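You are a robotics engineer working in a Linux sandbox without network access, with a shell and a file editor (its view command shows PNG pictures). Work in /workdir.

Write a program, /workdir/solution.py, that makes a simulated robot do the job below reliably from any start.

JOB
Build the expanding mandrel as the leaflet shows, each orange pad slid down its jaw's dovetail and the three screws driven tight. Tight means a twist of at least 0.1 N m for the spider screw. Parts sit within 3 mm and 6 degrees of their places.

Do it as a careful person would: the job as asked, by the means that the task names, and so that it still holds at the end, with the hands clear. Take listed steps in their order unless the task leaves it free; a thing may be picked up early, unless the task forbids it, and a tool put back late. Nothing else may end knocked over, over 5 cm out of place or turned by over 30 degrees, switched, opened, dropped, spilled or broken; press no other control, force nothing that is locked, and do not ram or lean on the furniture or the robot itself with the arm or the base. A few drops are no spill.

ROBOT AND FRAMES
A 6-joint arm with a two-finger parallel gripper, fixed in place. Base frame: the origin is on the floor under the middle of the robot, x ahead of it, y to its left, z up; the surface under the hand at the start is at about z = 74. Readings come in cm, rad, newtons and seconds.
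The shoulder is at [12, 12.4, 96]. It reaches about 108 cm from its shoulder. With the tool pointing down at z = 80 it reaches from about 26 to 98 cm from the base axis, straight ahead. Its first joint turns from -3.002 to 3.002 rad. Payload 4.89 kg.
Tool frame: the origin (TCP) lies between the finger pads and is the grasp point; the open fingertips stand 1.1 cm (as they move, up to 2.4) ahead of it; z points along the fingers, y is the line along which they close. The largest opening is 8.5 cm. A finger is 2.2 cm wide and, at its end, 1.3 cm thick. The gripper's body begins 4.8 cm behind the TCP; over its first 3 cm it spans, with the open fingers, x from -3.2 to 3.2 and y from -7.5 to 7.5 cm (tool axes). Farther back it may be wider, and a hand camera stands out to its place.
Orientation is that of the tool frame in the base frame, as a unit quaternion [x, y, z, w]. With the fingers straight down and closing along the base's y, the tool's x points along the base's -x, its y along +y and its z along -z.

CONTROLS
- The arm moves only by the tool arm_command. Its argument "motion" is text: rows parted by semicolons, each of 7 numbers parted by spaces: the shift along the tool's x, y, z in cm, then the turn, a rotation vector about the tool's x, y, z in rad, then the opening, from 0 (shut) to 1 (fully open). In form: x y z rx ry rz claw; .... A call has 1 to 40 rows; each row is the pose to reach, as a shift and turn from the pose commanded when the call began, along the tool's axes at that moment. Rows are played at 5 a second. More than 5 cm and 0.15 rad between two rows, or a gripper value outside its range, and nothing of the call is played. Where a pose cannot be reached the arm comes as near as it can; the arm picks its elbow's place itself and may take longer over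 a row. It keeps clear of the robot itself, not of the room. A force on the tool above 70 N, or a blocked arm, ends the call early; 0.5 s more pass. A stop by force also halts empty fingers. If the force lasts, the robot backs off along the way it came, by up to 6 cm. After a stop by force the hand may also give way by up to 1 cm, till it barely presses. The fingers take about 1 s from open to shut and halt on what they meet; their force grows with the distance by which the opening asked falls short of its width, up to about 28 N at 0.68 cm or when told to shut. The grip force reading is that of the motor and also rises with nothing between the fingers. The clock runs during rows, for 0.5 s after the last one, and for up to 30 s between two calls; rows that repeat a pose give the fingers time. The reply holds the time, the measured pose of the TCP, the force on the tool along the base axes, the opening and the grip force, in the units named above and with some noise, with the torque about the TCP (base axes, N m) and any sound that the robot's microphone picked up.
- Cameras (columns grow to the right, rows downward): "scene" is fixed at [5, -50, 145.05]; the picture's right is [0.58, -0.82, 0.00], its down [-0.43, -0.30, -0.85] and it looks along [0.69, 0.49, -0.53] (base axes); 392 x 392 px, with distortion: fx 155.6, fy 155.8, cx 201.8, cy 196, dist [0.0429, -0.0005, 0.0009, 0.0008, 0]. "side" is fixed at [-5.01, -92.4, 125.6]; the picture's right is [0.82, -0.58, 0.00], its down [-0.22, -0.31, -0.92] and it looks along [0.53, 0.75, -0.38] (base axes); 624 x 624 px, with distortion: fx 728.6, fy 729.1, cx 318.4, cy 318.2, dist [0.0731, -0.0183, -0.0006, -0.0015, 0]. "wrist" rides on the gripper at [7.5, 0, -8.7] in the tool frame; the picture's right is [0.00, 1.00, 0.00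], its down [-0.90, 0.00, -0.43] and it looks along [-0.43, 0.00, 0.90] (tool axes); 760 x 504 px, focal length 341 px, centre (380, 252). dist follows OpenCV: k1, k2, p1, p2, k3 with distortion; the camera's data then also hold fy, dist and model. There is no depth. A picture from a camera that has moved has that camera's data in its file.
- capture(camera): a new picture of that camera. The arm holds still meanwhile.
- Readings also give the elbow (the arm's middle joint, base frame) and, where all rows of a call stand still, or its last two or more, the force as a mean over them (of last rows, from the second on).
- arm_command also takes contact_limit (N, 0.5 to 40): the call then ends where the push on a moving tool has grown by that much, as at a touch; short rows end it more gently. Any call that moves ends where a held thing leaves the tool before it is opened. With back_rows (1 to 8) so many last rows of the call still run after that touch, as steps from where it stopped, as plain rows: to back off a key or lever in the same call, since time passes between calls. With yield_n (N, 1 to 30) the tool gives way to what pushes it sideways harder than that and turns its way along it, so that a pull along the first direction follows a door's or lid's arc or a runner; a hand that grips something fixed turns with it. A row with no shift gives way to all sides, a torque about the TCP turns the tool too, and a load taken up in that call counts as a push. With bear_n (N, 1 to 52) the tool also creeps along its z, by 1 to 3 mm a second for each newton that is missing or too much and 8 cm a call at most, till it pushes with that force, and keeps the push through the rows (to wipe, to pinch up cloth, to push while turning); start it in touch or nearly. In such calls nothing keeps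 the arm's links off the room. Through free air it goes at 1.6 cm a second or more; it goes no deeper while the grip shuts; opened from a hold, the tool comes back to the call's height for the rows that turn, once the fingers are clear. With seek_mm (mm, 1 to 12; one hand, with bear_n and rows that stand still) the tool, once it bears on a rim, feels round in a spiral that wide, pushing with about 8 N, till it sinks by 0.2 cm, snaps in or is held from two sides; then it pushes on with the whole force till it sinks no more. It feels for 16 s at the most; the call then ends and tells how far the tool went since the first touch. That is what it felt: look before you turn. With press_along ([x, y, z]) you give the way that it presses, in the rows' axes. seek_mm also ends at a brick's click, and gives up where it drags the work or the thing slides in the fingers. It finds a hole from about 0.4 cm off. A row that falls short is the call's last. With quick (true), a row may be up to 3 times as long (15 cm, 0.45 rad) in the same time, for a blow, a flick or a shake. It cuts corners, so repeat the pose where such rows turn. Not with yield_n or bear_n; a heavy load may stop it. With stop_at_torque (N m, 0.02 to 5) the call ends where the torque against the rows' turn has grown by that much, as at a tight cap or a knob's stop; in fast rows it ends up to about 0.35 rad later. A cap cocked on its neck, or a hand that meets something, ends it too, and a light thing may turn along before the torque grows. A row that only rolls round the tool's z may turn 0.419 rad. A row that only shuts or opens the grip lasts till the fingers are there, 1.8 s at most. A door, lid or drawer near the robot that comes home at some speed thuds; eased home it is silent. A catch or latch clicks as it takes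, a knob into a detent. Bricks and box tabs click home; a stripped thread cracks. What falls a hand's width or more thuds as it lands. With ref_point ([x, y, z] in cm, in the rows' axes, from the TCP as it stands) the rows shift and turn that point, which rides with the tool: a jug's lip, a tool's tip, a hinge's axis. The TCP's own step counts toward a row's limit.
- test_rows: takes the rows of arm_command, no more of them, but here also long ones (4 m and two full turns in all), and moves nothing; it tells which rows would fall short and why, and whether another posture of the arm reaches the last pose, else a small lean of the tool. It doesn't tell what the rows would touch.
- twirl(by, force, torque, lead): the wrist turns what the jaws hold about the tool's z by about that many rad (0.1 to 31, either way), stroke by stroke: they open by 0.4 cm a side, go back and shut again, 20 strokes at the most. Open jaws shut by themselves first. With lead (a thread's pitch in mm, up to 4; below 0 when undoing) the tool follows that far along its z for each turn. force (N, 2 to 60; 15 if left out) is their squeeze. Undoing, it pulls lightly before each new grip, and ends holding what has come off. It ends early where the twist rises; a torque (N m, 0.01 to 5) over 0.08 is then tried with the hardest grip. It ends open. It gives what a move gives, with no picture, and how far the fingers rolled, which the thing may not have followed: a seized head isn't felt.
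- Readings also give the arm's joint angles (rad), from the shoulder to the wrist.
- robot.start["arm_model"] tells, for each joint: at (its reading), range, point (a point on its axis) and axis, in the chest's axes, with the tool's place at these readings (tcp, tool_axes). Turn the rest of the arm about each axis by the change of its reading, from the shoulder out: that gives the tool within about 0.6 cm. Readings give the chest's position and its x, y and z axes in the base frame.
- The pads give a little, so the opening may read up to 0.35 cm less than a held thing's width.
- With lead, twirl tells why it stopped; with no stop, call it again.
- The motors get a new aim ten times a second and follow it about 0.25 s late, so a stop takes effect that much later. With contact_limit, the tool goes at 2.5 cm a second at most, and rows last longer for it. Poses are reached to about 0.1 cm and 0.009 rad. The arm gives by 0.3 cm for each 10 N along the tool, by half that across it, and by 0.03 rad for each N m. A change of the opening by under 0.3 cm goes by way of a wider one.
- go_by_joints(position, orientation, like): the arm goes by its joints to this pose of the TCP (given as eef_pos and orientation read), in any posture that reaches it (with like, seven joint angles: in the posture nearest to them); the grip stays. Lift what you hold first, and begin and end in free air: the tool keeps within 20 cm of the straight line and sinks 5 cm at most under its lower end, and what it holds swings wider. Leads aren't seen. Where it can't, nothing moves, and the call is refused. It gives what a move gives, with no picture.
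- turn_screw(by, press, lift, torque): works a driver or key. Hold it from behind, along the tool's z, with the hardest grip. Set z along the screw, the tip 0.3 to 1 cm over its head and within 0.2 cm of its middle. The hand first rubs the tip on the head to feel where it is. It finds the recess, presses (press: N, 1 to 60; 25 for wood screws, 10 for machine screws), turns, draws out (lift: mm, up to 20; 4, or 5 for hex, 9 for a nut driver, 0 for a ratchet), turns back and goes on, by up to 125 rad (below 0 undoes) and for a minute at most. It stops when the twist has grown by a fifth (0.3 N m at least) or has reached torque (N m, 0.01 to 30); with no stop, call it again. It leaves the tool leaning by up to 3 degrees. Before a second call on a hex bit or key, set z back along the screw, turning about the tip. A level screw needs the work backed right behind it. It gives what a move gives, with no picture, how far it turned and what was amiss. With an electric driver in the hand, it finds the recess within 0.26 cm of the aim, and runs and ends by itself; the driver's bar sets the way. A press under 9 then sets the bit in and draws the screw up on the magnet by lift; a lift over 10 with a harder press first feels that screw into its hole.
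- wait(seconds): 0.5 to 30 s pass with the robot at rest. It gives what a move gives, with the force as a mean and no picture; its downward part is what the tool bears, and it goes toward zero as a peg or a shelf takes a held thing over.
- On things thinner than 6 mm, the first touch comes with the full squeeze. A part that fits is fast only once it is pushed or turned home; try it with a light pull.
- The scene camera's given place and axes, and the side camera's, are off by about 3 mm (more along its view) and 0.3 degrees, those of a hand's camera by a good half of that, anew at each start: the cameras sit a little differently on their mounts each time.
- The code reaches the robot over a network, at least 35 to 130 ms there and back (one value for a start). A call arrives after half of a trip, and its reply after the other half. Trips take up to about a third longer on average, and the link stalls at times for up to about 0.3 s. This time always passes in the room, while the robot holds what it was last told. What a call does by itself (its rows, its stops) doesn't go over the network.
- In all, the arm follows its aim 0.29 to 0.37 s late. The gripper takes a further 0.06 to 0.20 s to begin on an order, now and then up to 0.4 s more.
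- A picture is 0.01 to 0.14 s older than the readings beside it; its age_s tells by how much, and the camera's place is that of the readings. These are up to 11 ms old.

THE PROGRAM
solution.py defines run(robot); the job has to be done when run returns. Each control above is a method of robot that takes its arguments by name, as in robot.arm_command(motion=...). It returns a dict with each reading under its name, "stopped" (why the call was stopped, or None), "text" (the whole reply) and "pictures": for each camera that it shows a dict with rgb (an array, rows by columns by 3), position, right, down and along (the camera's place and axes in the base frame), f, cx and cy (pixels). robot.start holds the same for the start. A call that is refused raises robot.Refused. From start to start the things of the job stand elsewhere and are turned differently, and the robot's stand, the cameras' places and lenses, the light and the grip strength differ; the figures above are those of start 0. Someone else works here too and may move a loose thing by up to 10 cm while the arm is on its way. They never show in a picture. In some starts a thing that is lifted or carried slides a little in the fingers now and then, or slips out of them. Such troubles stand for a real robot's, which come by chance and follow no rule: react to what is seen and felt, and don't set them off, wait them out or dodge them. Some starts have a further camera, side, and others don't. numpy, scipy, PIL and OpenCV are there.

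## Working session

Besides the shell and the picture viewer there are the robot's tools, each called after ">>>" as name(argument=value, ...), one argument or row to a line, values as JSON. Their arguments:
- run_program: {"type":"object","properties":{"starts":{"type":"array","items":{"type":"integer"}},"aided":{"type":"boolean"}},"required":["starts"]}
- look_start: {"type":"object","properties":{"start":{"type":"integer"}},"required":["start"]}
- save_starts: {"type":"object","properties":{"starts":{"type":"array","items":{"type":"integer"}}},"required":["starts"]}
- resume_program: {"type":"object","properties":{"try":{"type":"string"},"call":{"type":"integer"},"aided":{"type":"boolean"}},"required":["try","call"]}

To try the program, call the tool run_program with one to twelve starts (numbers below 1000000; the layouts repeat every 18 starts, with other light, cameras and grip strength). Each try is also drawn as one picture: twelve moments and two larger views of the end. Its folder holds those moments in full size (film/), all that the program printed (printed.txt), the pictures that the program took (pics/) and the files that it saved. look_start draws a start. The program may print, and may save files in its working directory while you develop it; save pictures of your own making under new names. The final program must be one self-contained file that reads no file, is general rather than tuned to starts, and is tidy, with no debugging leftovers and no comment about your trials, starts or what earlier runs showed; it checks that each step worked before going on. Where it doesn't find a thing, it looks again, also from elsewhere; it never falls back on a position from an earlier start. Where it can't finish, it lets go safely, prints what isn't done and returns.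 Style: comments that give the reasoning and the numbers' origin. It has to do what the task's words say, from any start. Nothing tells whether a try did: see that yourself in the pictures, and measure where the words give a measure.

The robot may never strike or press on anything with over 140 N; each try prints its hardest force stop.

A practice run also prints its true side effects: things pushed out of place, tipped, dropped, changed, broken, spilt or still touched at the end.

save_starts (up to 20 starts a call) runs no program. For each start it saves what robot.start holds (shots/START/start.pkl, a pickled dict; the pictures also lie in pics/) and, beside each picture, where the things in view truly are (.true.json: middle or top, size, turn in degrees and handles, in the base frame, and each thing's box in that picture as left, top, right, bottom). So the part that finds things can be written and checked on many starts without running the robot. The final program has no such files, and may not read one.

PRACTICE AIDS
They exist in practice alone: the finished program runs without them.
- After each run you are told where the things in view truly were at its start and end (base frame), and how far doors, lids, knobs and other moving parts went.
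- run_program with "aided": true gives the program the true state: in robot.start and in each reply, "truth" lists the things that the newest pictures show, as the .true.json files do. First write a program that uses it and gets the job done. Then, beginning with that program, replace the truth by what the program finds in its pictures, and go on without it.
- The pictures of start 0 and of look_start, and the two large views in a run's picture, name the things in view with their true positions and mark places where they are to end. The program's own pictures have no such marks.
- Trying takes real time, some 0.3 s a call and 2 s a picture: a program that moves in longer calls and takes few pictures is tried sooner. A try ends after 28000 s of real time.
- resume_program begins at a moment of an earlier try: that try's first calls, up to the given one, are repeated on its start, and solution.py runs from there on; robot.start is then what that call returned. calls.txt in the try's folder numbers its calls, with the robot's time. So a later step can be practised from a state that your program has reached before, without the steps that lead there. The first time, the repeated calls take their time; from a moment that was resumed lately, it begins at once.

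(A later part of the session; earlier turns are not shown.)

View /workdir/tmp/a.png

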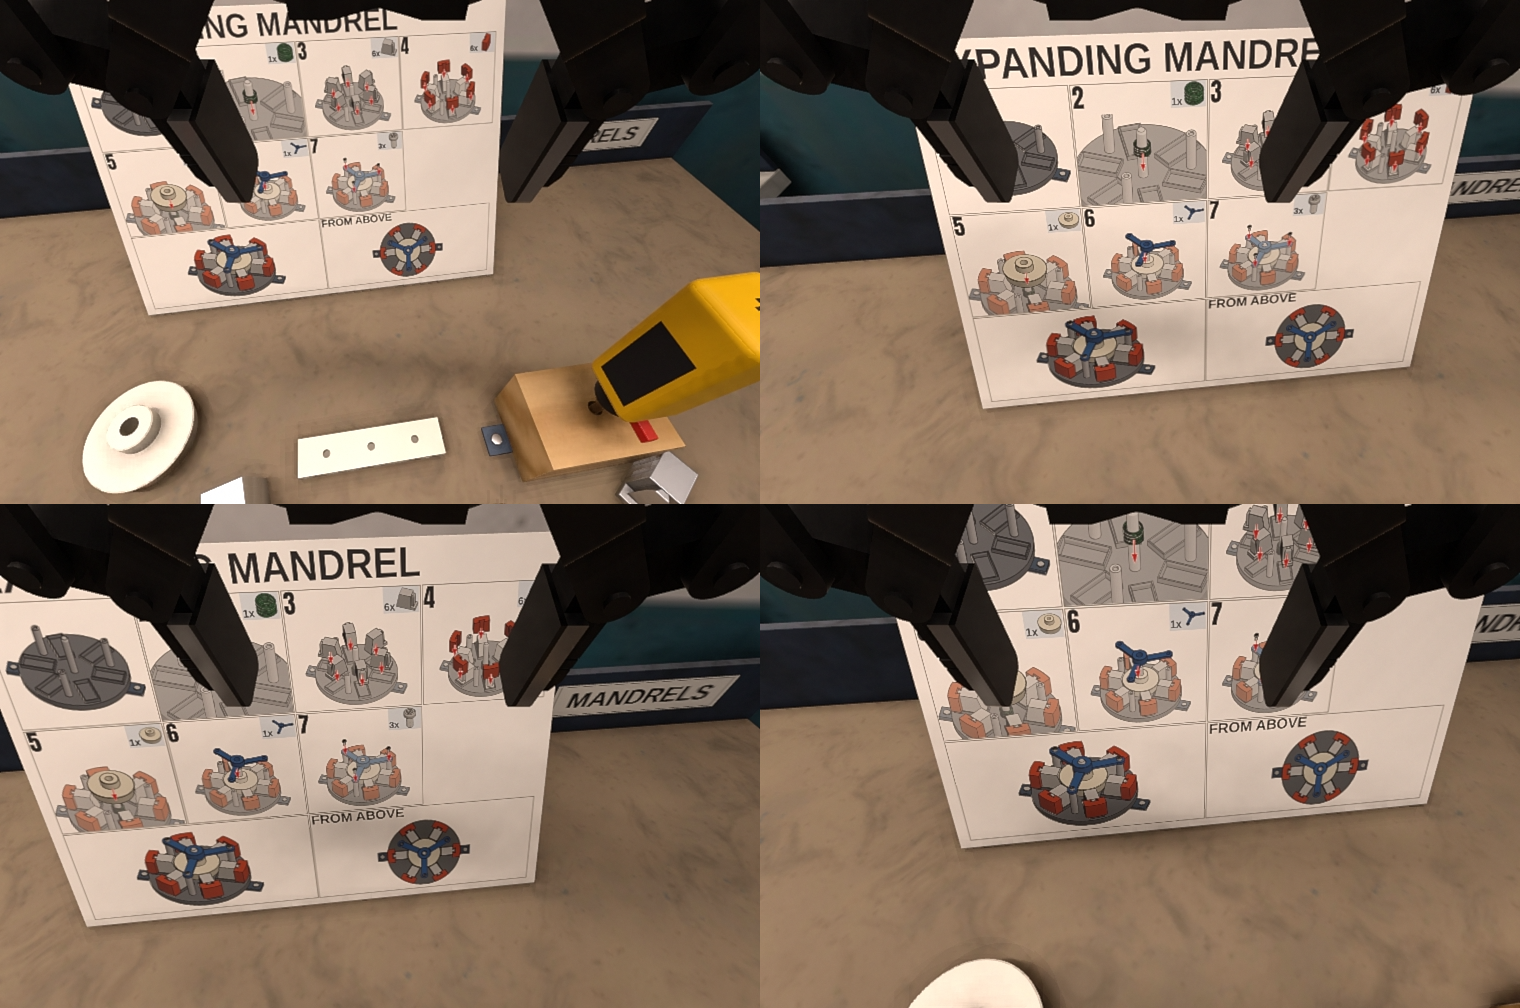

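```bash
cd /workdir; python3 -c "
from PIL import Image
a=Image.open('runs/003_start0/pics/008_wrist.png').rotate(180).crop((0,70,560,420)).resize((1680,1050),Image.LANCZOS)
b=Image.open('runs/003_start0/pics/010_wrist.png').rotate(180).crop((180,90,660,340)).resize((1680,875),Image.LANCZOS)
im=Image.new('RGB',(1680,1925)); im.paste(a,(0,0)); im.paste(b,(0,1050))
im.save('tmp/a.png')"
```

```text
(no output)
```

View /workdir/tmp/a.png

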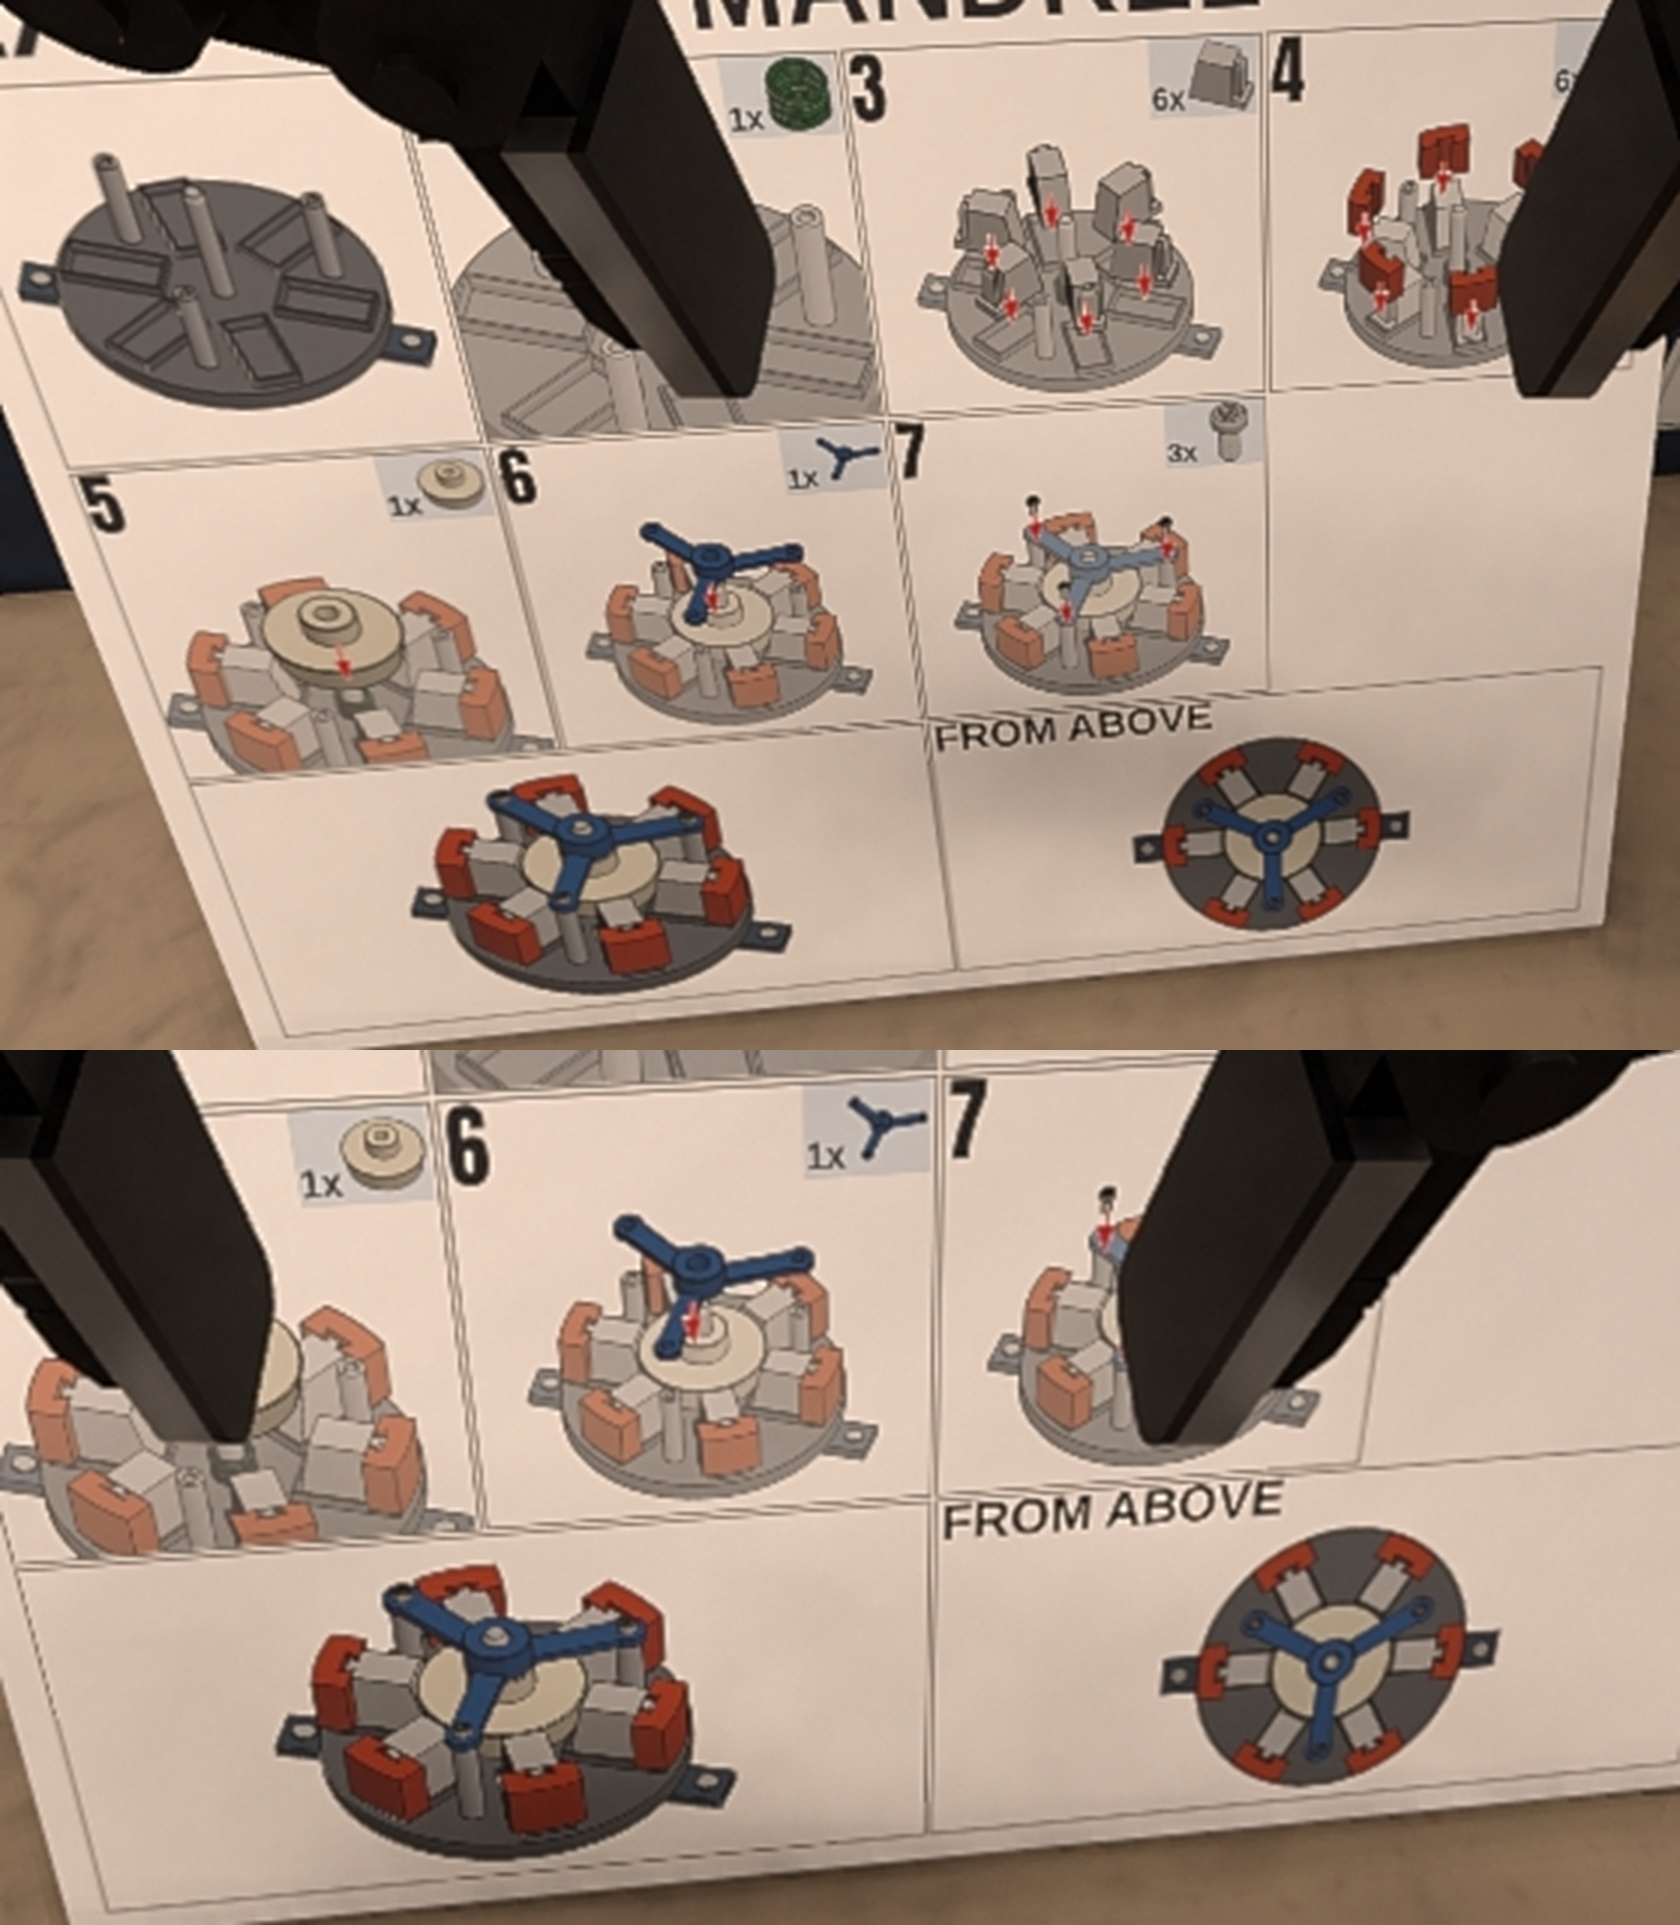

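```bash
cd /workdir; cat > lib_motion.py <<'E'
import numpy as np, cv2, pickle
from scipy.spatial.transform import Rotation as Rot

def orient(yaw,pitch=0.0):
    """tool down; tool x at this heading; pitch>0 swings the fingers away from the camera's side"""
    c,s=np.cos(yaw),np.sin(yaw)
    x=np.array([c,s,0.]); z=np.array([0,0,-1.]); y=np.cross(z,x)
    return np.column_stack([x,y,z])@Rot.from_rotvec([0,-pitch,0]).as_matrix()

def j1(p):
    return np.arctan2(p[1],p[0]-6)-np.arcsin(min(1,13.33/np.hypot(p[0]-6,p[1])))

def legal(p,yaw):
    mid=j1(p)+np.pi
    return mid+(yaw-mid+np.pi)%(2*np.pi)-np.pi, abs((yaw-mid+np.pi)%(2*np.pi)-np.pi)<2.9

class Arm:
    def __init__(s,robot):
        s.r=robot; s.last=robot.start
        s.p=np.array(robot.start['eef_pos'],float); s.yaw=np.pi; s.pitch=0.0
        s.g=min(1,robot.start['finger_gap']/8.5); s.n=0
    def rows(s,poses):
        out=[]; R0=orient(s.yaw,s.pitch)
        for p,yaw,pitch,g in poses:
            d=R0.T@(p-s.p); r=Rot.from_matrix(R0.T@orient(yaw,pitch)).as_rotvec()
            out.append(' '.join('%.4f'%v for v in [*d,*r,g]))
        return '; '.join(out)
    def move(s,p=None,yaw=None,pitch=None,g=None,step=4.5,hold=1,**kw):
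        p=s.p if p is None else np.array(p,float); yaw=s.yaw if yaw is None else yaw; g=s.g if g is None else g
        pitch=s.pitch if pitch is None else pitch
        n=int(max(1,np.ceil(np.linalg.norm(p-s.p)/step),np.ceil(np.hypot(yaw-s.yaw,pitch-s.pitch)/0.14)))
        poses=[(s.p+(p-s.p)*k/n,s.yaw+(yaw-s.yaw)*k/n,s.pitch+(pitch-s.pitch)*k/n,g) for k in range(1,n+1)]+[(p,yaw,pitch,g)]*hold
        while poses:
            ch,poses=poses[:20],poses[20:]
            s.last=s.r.arm_command(motion=s.rows(ch),**kw)
            s.p,s.yaw,s.pitch,s.g=ch[-1]
            if s.last['stopped']:
                print('STOP',s.last['text'])
                s.p=np.array(s.last['eef_pos']); break
        return s.last
    def snap(s,name,cam='wrist'):
        r=s.r.capture(camera=cam)
        r['last']={k:v for k,v in s.last.items() if k not in('pictures','truth')}
        r['cmd']=(s.p,s.yaw,s.pitch)
        pickle.dump(r,open(f'{name}.pkl','wb'))
        return r
CAM=np.array([7.5,0,-8.7])
def view(a,target,yaw,pitch,dist,off,name):
    """off: angle of the target above the optical axis"""
    R=orient(yaw,pitch); ang=np.radians(25.5-off)
    d=R@np.array([-np.sin(ang),0,np.cos(ang)])
    p=np.array(target)-d*dist-R@CAM
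    yaw,ok=legal(p,yaw)
    if not ok: print('skip',name); return
    if abs(yaw-a.yaw)>2 or np.linalg.norm(p-a.p)>18:
        a.move([a.p[0],a.p[1],max(100,a.p[2])],hold=0); a.move([p[0],p[1],max(100,p[2])],yaw,pitch,hold=0)
    r=a.move(p,yaw,pitch,hold=2)
    print(name,np.round(p,2),np.round(np.array(r['eef_pos'])-p,2),r['orientation'])
    a.snap(name)
E
cat > body.py <<'E'
def run(robot):
    a=Arm(robot)
    a.move([50,-15,95],hold=2)
    for d in [0.02,0.02,0.02,0.02,-0.02,-0.02,-0.02,-0.02,0.1,-0.1,0.3,-0.3,1,-1]:
        r=a.move(a.p+np.array([d,d,d]),hold=1); print(d,np.round(np.array(r['eef_pos'])-a.p,2),r['orientation'])
    r=robot.wait(seconds=2); print(np.round(np.array(r['eef_pos'])-a.p,2))
    for k in range(6):
        view(a,[48.7,-14.7,76],np.pi+(k-2.5)*np.pi/3-0.6,0,25,12,f'base{k}')
    for k in range(3):
        view(a,[48.7,-14.7,77],np.pi+(k-1)*1.5,0.5,24,5,f'baseo{k}')
    for k in range(6):
        view(a,[50.9,-51.8,76.1],np.pi+(k-2.5)*np.pi/3-1.0,0,14.5,15 if k%2 else 0,f'jaw{k}')
    for k in range(3):
        view(a,[50.9,-51.8,76.1],np.radians(-58+180+90*k),0.55,14,0,f'jawo{k}')
    for k in range(6):
        view(a,[39.7,26.3,75.7],np.pi+(k-2.5)*np.pi/3+0.2,0,14,22 if k%2 else 0,f'pad{k}')
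    for k in range(2):
        view(a,[39.7,26.3,75.7],np.radians(118+180*k),0.55,14,0,f'pado{k}')
    for k in range(3):
        view(a,[53.9,24.3,74.9],np.pi+(k-1)*2,0,17,12,f'spider{k}')
    view(a,[53.9,24.3,74.9],np.pi,0.6,17,0,f'spidero')
    for k in range(2):
        view(a,[68.8,1.8,76],np.pi+(k-1)*1.5,0,17,15,f'cone{k}')
    view(a,[68.8,1.8,76],np.pi/2,0.7,18,0,f'coneo')
    for k in range(2):
        view(a,[46.7,-1.3,74.9],np.pi/2+k*1.5,0,16,22,f'spring{k}')
    view(a,[46.7,-1.3,74.9],np.pi,0.5,15,0,f'springo')
    view(a,[41.1,1.1,74.9],np.pi,0,15,22,f'screw0')
    view(a,[41.1,1.1,74.9],np.pi,0.6,14,0,f'screwo')
    a.move([45,-10,105],np.pi,0)
    for k in range(3):
        view(a,[64,-34,90],np.pi+(k-1)*1.5,0,27,10,f'driver{k}')
    view(a,[64,-34,86],np.pi,0.7,28,0,f'drivero0')
    view(a,[64,-34,86],np.pi/2,0.7,28,0,f'drivero1')
E
cat lib_motion.py body.py > solution.py
```

```text
(no output)
```

>>> run_program(
  starts=[0],
)

```text
start 0: the program ran to its end; ended at 226 s after 134 calls; force stops 0; side effects: none; picture: runs/004_start0/film.png
truly, at the start (base frame, cm): mandrel jaw middle [62.1, -6.8, 76.1], turned 103.0 degrees; orange rubber pad middle [40.0, 8.4, 75.7], turned 31.0 degrees; mandrel jaw middle [40.7, -27.0, 76.1], turned 172.0 degrees; orange rubber pad middle [55.1, -2.5, 75.7], turned 75.0 degrees; mandrel jaw middle [50.9, -51.8, 76.1], turned -58.0 degrees; orange rubber pad middle [39.7, 26.3, 75.7], turned 118.0 degrees; mandrel jaw middle [38.5, -6.4, 76.1], turned 158.0 degrees; orange rubber pad middle [50.5, 3.5, 75.7], turned -75.0 degrees; mandrel jaw middle [58.8, -41.4, 76.1], turned 122.0 degrees; orange rubber pad middle [46.7, 9.6, 75.7], turned -1.0 degrees; mandrel jaw middle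 [48.9, -42.9, 76.1], turned 83.0 degrees; orange rubber pad middle [56.7, 10.4, 75.7], turned -132.0 degrees; green return spring middle [46.7, -1.3, 74.9], turned 112.0 degrees; white spreader cone middle [68.8, 1.8, 76.0], turned 140.0 degrees; blue retaining spider middle [53.9, 24.3, 74.9], turned 46.0 degrees; spider screw middle [41.1, 1.1, 74.9], turned -79.0 degrees
truly, at the end (base frame, cm): mandrel jaw middle [62.1, -6.8, 76.1], turned 103.0 degrees; orange rubber pad middle [40.0, 8.4, 75.7], turned 31.0 degrees; mandrel jaw middle [40.7, -27.0, 76.1], turned 172.0 degrees; orange rubber pad middle [55.1, -2.5, 75.7], turned 75.0 degrees; mandrel jaw middle [50.9, -51.8, 76.1], turned -58.0 degrees; orange rubber pad middle [39.7, 26.3, 75.7], turned 118.0 degrees; mandrel jaw middle [38.5, -6.4, 76.1], turned 158.0 degrees; orange rubber pad middle [50.5, 3.5, 75.7], turned -75.0 degrees; mandrel jaw middle [58.8, -41.4, 76.1], turned 122.0 degrees; orange rubber pad middle [46.7, 9.6, 75.7], turned -1.0 degrees; mandrel jaw middle [48.9, -42.9, 76.1], turned 83.0 degrees; orange rubber pad middle [56.7, 10.4, 75.7], turned -132.0 degrees; green return spring middle [46.7, -1.3, 74.9], turned 112.0 degrees; white spreader cone middle [68.8, 1.8, 76.0], turned 140.0 degrees; blue retaining spider middle [53.9, 24.3, 74.9], turned 46.0 degrees; spider screw middle [41.1, 1.1, 74.9], turned -79.0 degrees
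49] [0.11 0.08 0.02] [0.972, -0.233, 0.001, 0.001]
jaw1 [ 46.81 -54.42  81.66] [0.13 0.02 0.05] [0.959, 0.283, -0.001, 0.002]
jaw2 [ 50.96 -53.06  80.49] [ 0.16 -0.03  0.08] [0.691, 0.723, 0.0, 0.002]
jaw3 [ 55.22 -54.03  81.66] [0.   0.03 0.07] [0.234, 0.972, 0.0, 0.002]
jaw4 [ 51.96 -51.12  80.49] [ 0.09 -0.02  0.09] [-0.283, 0.959, -0.002, 0.001]
jaw5 [ 50.67 -46.95  81.66] [ 0.13 -0.02  0.07] [0.723, -0.691, 0.002, 0.001]
jawo0 [ 50.48 -51.12  80.23] [ 0.04 -0.02  0.  ] [0.467, 0.841, -0.13, 0.239]
jawo1 [ 50.22 -52.22  80.23] [ 0.11 -0.02  0.07] [-0.264, 0.926, 0.073, 0.261]
skip jawo2
pad0 [38.6  25.32 79.64] [-0.02  0.01  0.05] [0.935, 0.355, -0.002, 0.001]
pad1 [41.02 19.79 80.97] [-0.03 -0.02 -0.01] [0.633, 0.774, 0.001, 0.002]
pad2 [41.1  25.83 79.64] [-0.01  0.02 -0.07] [0.162, 0.987, -0.001, 0.0]
pad3 [44.68 30.7  80.97] [ 0.06 -0.02 -0.1 ] [-0.354, 0.935, -0.001, -0.002]
pad4 [39.41 27.74 79.64] [ 0.04  0.01 -0.08] [0.773, -0.635, -0.001, 0.0]
pad5 [33.4  28.41 80.97] [-0.01  0.03 -0.08] [0.987, -0.159, 0.0, 0.001]
pado0 [39.32 27.01 79.83] [ 0.05 -0.01 -0.04] [0.494, 0.825, -0.141, 0.235]
pado1 [40.08 25.59 79.83] [-0.06  0.02 -0.07] [0.825, -0.496, -0.231, -0.139]
spider0 [52.43 21.09 82.73] [-0.07 -0.05 -0.04] [0.841, 0.541, 0.0, 0.001]
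spider1 [57.43 24.3  82.73] [ 0.02  0.08 -0.01] [-0.001, 1.0, -0.001, 0.0]
spider2 [52.43 27.51 82.73] [ 0.04 -0.02 -0.04] [0.842, -0.539, 0.0, -0.002]
spidero [50.3  24.3  80.49] [ 0.05  0.01 -0.05] [0.0, 0.955, 0.001, 0.298]
cone0 [69.11 -2.59 84.02] [-0.1  -0.07 -0.14] [0.681, 0.732, 0.001, 0.001]
cone1 [73.2   1.8  84.02] [ 0.02 -0.01  0.02] [-0.001, 1.0, 0.0, -0.001]
coneo [68.8   6.85 81.61] [0.04 0.05 0.1 ] [0.664, 0.664, -0.242, 0.244]
spring0 [46.7  -7.82 82.17] [ 0.48 -0.06  1.02] [0.705, 0.708, 0.012, 0.022]
spring1 [53.21 -1.76 82.17] [ 0.02  0.01 -0.02] [0.035, 0.999, -0.001, 0.002]
springo [45.29 -1.3  79.65] [0.42 0.04 0.1 ] [0.0, 0.972, -0.002, 0.236]
screw0 [47.68  1.1  81.17] [ 0.51 -0.03  0.14] [0.001, 1.0, 0.0, -0.011]
screwo [40.09  1.1  78.98] [3.15 0.04 0.98] [0.001, 0.984, -0.001, 0.18]
driver0 [ 64.02 -34.28 107.32] [ 9.15 -0.08 -5.44] [0.677, 0.726, -0.081, -0.089]
driver1 [ 64.28 -34.   107.32] [ 9.09 -0.12 -5.55] [0.001, 0.993, 0.001, -0.12]
driver2 [ 64.02 -33.72 107.32] [ 9.14 -0.09 -5.42] [-0.676, 0.727, 0.083, -0.09]
drivero0 [ 49.84 -34.    95.74] [ 6.9   0.01 -1.71] [0.0, 0.974, -0.001, 0.227]
drivero1 [ 64.   -19.84  95.74] [ 6.36 -0.18 -5.22] [0.632, 0.687, -0.322, 0.161]
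```

```bash
cd /workdir; head -27 runs/004_start0/printed.txt; python3 -c "
import pickle
for n in ['spring0','spring1','springo','screw0','screwo','driver0']:
    r=pickle.load(open(f'runs/004_start0/{n}.pkl','rb')); print(n,r['last']['text'][:900].replace('\n',' | '))
"; tail -30 runs/004_start0/calls.txt | tr '\n' ';'
```

```text
0.02 [0.02 0.01 0.05] [0.0, 1.0, -0.001, 0.0]
0.02 [-0.02 -0.02  0.04] [0.0, 1.0, -0.001, 0.001]
0.02 [-0.04 -0.04  0.01] [0.0, 1.0, -0.001, 0.001]
0.02 [ 0.04  0.01 -0.02] [0.0, 1.0, -0.001, 0.001]
-0.02 [0.06 0.03 0.  ] [0.0, 1.0, -0.001, 0.001]
-0.02 [0.08 0.05 0.02] [0.0, 1.0, -0.001, 0.001]
-0.02 [0.   0.   0.06] [0.0, 1.0, -0.001, 0.001]
-0.02 [0.02 0.02 0.08] [0.0, 1.0, -0.001, 0.001]
0.1 [ 0.02  0.   -0.03] [0.0, 1.0, -0.001, 0.0]
-0.1 [0.04 0.04 0.09] [0.0, 1.0, -0.001, 0.001]
0.3 [ 0.05 -0.05  0.03] [0.0, 1.0, -0.001, 0.0]
-0.3 [0.08 0.05 0.05] [0.0, 1.0, -0.001, 0.001]
1 [0.11 0.02 0.04] [0.0, 1.0, -0.001, 0.0]
-1 [0.06 0.04 0.11] [0.0, 1.0, -0.001, 0.001]
[0.06 0.04 0.11]
base0 [ 47.04 -14.57  91.61] [0.13 0.06 0.14] [0.999, -0.036, -0.001, 0.0]
base1 [ 47.76 -16.07  91.61] [0.04 0.02 0.08] [0.884, 0.467, -0.001, 0.0]
base2 [ 49.42 -16.2   91.61] [ 0.07  0.   -0.05] [0.534, 0.846, -0.002, 0.0]
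base3 [ 50.36 -14.83  91.61] [ 0.06  0.01 -0.02] [0.038, 0.999, -0.002, 0.0]
base4 [ 49.64 -13.33  91.61] [0.08 0.06 0.  ] [-0.467, 0.884, -0.002, 0.002]
base5 [ 47.98 -13.2   91.61] [ 0.05  0.03 -0.02] [0.846, -0.534, 0.001, 0.0]
baseo0 [48.18 -7.32 88.66] [ 0.03 -0.08  0.09] [0.66, 0.709, -0.168, 0.181]
baseo1 [ 41.3  -14.7   88.66] [0.06 0.02 0.03] [0.0, 0.969, -0.001, 0.249]
baseo2 [ 48.18 -22.08  88.66] [0.05 0.   0.01] [-0.66, 0.71, 0.166, 0.183]
jaw0 [ 49.78 -51.22  80.49] [0.11 0.08 0.02] [0.972, -0.233, 0.001, 0.001]
jaw1 [ 46.81 -54.42  81.66] [0.13 0.02 0.05] [0.959, 0.283, -0.001, 0.002]
jaw2 [ 50.96 -53.06  80.49] [ 0.16 -0.03  0.08] [0.691, 0.723, 0.0, 0.002]
spring0 t: 190.9 | eef_pos: [47.18, -7.88, 83.19] | orientation: [0.705, 0.708, 0.012, 0.022] | contact_force: [7.2, 0.8, 25.0] | mean force: [5.95, 1.04, 22.32] | ft_torque: [-0.25, -1.14, 0.06] | finger_gap: 8.69 | gripper_force: 2.3 | joint angles: [-0.522, 0.117, 0.0, 2.381, 2.546, 1.559, 1.045] | elbow: [10.36, -1.99, 138.12] | joints allow a turn about the tool's z of: [1.92, -4.014] | chest position: [-0.03, 0.01, 96.01] | chest axes: [[1.0, 0.0, 0.0003], [0.0, 1.0, -0.0001], [-0.0003, 0.0001, 1.0]]
spring1 t: 194.4 | eef_pos: [53.23, -1.75, 82.15] | orientation: [0.035, 0.999, -0.001, 0.002] | contact_force: [0.3, 0.0, 0.1] | mean force: [0.08, 0.29, 0.13] | ft_torque: [0.02, 0.0, -0.01] | finger_gap: 8.53 | gripper_force: 0.1 | joint angles: [-0.325, 0.26, 0.0, 2.213, 2.477, 1.573, -0.253] | elbow: [16.36, -2.89, 137.27] | joints allow a turn about the tool's z of: [3.316, -2.793] | chest position: [-0.01, 0.0, 96.01] | chest axes: [[1.0, 0.0, 0.0], [0.0, 1.0, 0.0], [0.0, 0.0, 1.0]]
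springo t: 196.3 | eef_pos: [45.71, -1.26, 79.75] | orientation: [0.0, 0.972, -0.002, 0.236] | contact_force: [0.3, -0.4, 0.4] | ft_torque: [0.0, 0.04, -0.03] | finger_gap: 8.53 | gripper_force: 0.0 | joint angles: [-0.527, 0.325, 0.0, 2.751, 3.496, 1.342, -0.478] | elbow: [17.9, -6.16, 136.31] | out of reach, approached as far as the arm can: row 4 (row 4: the arm would meet the robot's body; short by 0.4 cm and 0.017 rad) | joints allow a turn about the tool's z of: [3.491, -2.443] | chest position: [-0.01, 0.0, 96.01] | chest axes: [[1.0, 0.0, 0.0], [0.0, 1.0, 0.0], [0.0, 0.0, 1.0]]
screw0 t: 198.4 | eef_pos: [48.19, 1.07, 81.31] | orientation: [0.001, 1.0, 0.0, -0.011] | contact_force: [-0.7, -0.6, 0.5] | mean force: [-0.43, 0.05, -0.22] | ft_torque: [-0.01, -0.01, 0.01] | finger_gap: 8.53 | gripper_force: 0.0 | joint angles: [-0.295, 0.188, 0.0, 2.337, 2.505, 1.576, -0.291] | elbow: [13.94, -1.57, 137.63] | joints allow a turn about the tool's z of: [3.316, -2.618] | chest position: [-0.01, 0.0, 96.01] | chest axes: [[1.0, 0.0, 0.0], [0.0, 1.0, 0.0], [0.0, 0.0, 1.0]]
screwo t: 200.1 | eef_pos: [43.24, 1.14, 79.96] | orientation: [0.001, 0.984, -0.001, 0.18] | contact_force: [0.5, 0.6, -0.3] | ft_torque: [0.0, 0.04, 0.01] | finger_gap: 8.53 | gripper_force: 0.0 | joint angles: [-0.445, 0.188, 0.0, 2.749, 3.267, 1.421, -0.417] | elbow: [13.59, -2.71, 137.66] | out of reach, approached as far as the arm can: row 4 (row 4: the arm would meet the robot's body; short by 1.2 cm and 0.105 rad) | joints allow a turn about the tool's z of: [3.316, -2.618] | chest position: [-0.01, 0.0, 96.01] | chest axes: [[1.0, 0.0, 0.0], [0.0, 1.0, 0.0], [0.0, 0.0, 1.0]]
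driver0 t: 208.0 | eef_pos: [73.17, -34.36, 101.88] | orientation: [0.677, 0.726, -0.081, -0.089] | contact_force: [0.3, -0.5, -0.2] | mean force: [-0.05, 0.02, 0.07] | ft_torque: [0.0, -0.03, 0.0] | finger_gap: 8.53 | gripper_force: 0.0 | joint angles: [-0.607, 0.803, 0.0, 0.721, 1.325, 1.705, 0.908] | elbow: [31.44, -16.7, 125.38] | joints allow a turn about the tool's z of: [2.094, -3.84] | chest position: [-0.01, 0.0, 96.01] | chest axes: [[1.0, 0.0, 0.0], [0.0, 1.0, 0.0], [0.0, 0.0, 1.0]]
105 185.2 s capture;106 187.0 s arm_command;107 188.9 s arm_command;108 190.9 s arm_command;109 191.0 s capture;110 194.4 s arm_command;111 194.5 s capture;112 196.3 s arm_command;113 196.4 s capture;114 198.4 s arm_command;115 198.5 s capture;116 200.1 s arm_command;117 200.2 s capture;118 202.7 s arm_command;119 203.6 s arm_command;120 206.7 s arm_command;121 208.0 s arm_command;122 208.1 s capture;123 211.5 s arm_command;124 211.6 s capture;125 215.0 s arm_command;126 215.1 s capture;127 216.1 s arm_command;128 219.3 s arm_command;129 220.6 s arm_command;130 220.8 s capture;131 221.7 s arm_command;132 224.9 s arm_command;133 226.2 s arm_command;134 226.4 s capture;
```

```bash
cd /workdir; cat > tmp/u.py <<'E'
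import pickle,numpy as np,cv2
from PIL import Image
def load(run,n):
    import glob
    d=glob.glob(f'/workdir/runs/{run}_*')[0]
    return pickle.load(open(f'{d}/{n}.pkl','rb'))
def pic(run,n): return load(run,n)['pictures']['wrist']
def proj(p,X):
    d=np.asarray(X,float)-p['position']; z=d@p['along']
    return np.stack([p['cx']+p['f']*(d@p['right'])/z,p['cy']+p['f']*(d@p['down'])/z],-1)
def crop(p,X,half,size):
    u,v=proj(p,X); s=size/(2*half)
    M=np.array([[s,0,-(u-half)*s],[0,s,-(v-half)*s]])
    return cv2.warpAffine(p['rgb'],M,(size,size),flags=cv2.INTER_CUBIC)
def sheet(ims,cols,out='/workdir/tmp/a.png'):
    h=max(i.shape[0] for i in ims); w=max(i.shape[1] for i in ims)
    rows=(len(ims)+cols-1)//cols
    S=np.zeros((rows*h,cols*w,3),np.uint8)
    for k,i in enumerate(ims): S[k//cols*h:k//cols*h+i.shape[0],k%cols*w:k%cols*w+i.shape[1]]=i
    Image.fromarray(S).save(out)
E
cd tmp; python3 -c "
from u import *
sheet([crop(pic('004',n),[50.9,-51.8,76.1],90,450) for n in ['jaw0','jaw1','jaw2','jaw3','jaw4','jaw5','jawo0','jawo1']],4)
sheet([crop(pic('004',n),[39.7,26.3,75.7],90,450) for n in ['pad0','pad1','pad2','pad3','pad4','pad5','pado0','pado1']],4,'b.png')
"
```

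```text
(no output)
```

View /workdir/tmp/a.png

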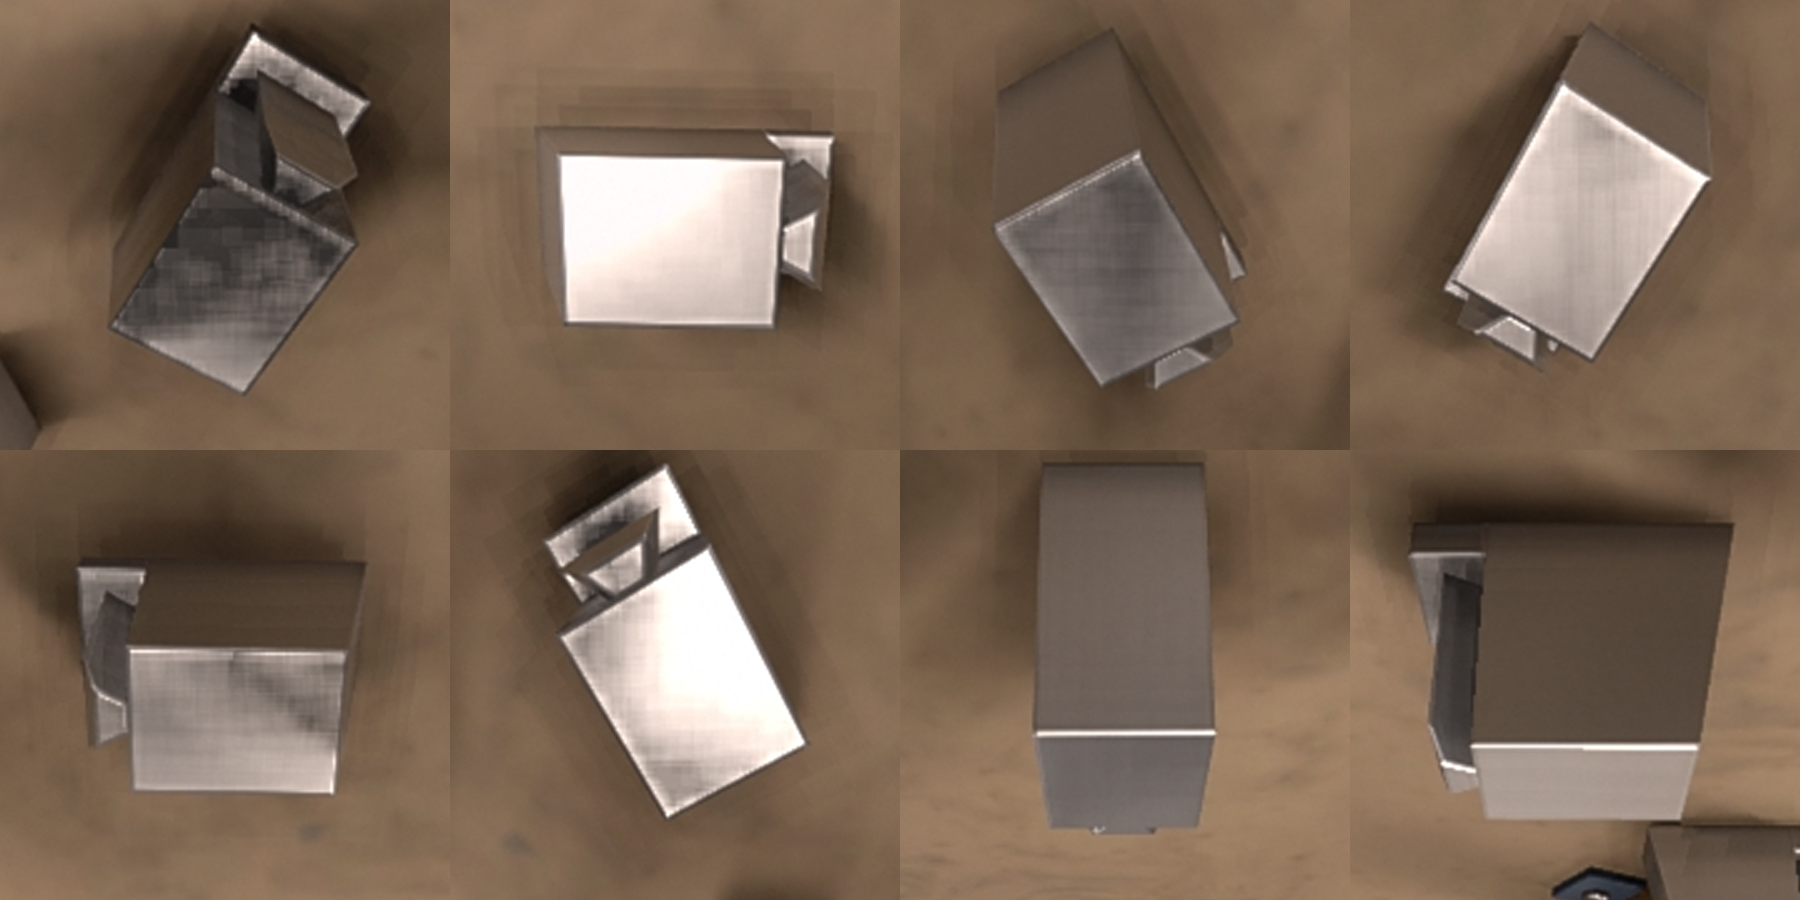

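View /workdir/tmp/b.png

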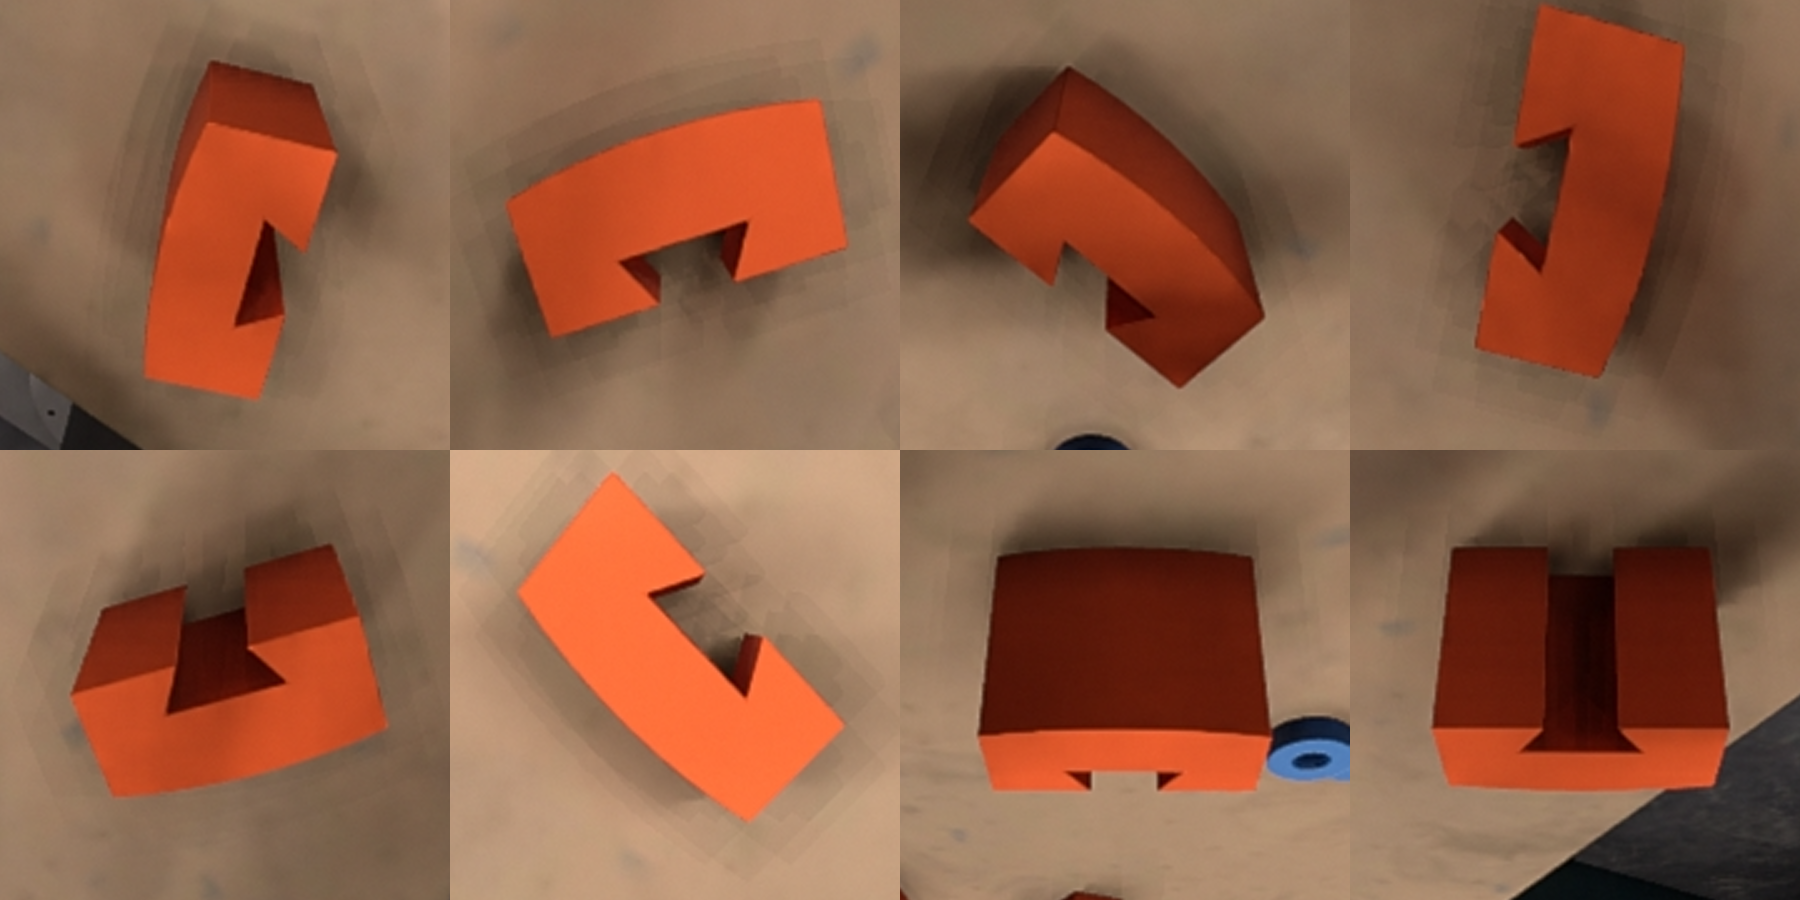

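```bash
cd /workdir/tmp; python3 -c "
from u import *
sheet([crop(pic('004',n),[53.9,24.3,74.9],190,450) for n in ['spider0','spidero']]+[crop(pic('004',n),[68.8,1.8,76],110,450) for n in ['cone0','coneo']]+[crop(pic('004',n),[46.7,-1.3,74.9],45,450) for n in ['spring1','springo']]+[crop(pic('004',n),[41.1,1.1,74.9],30,450) for n in ['screw0','screwo']],4)
sheet([pic('004',n)['rgb'] for n in ['base0','baseo1','drivero0','drivero1']],2,'b.png')
"
```

```text
(no output)
```

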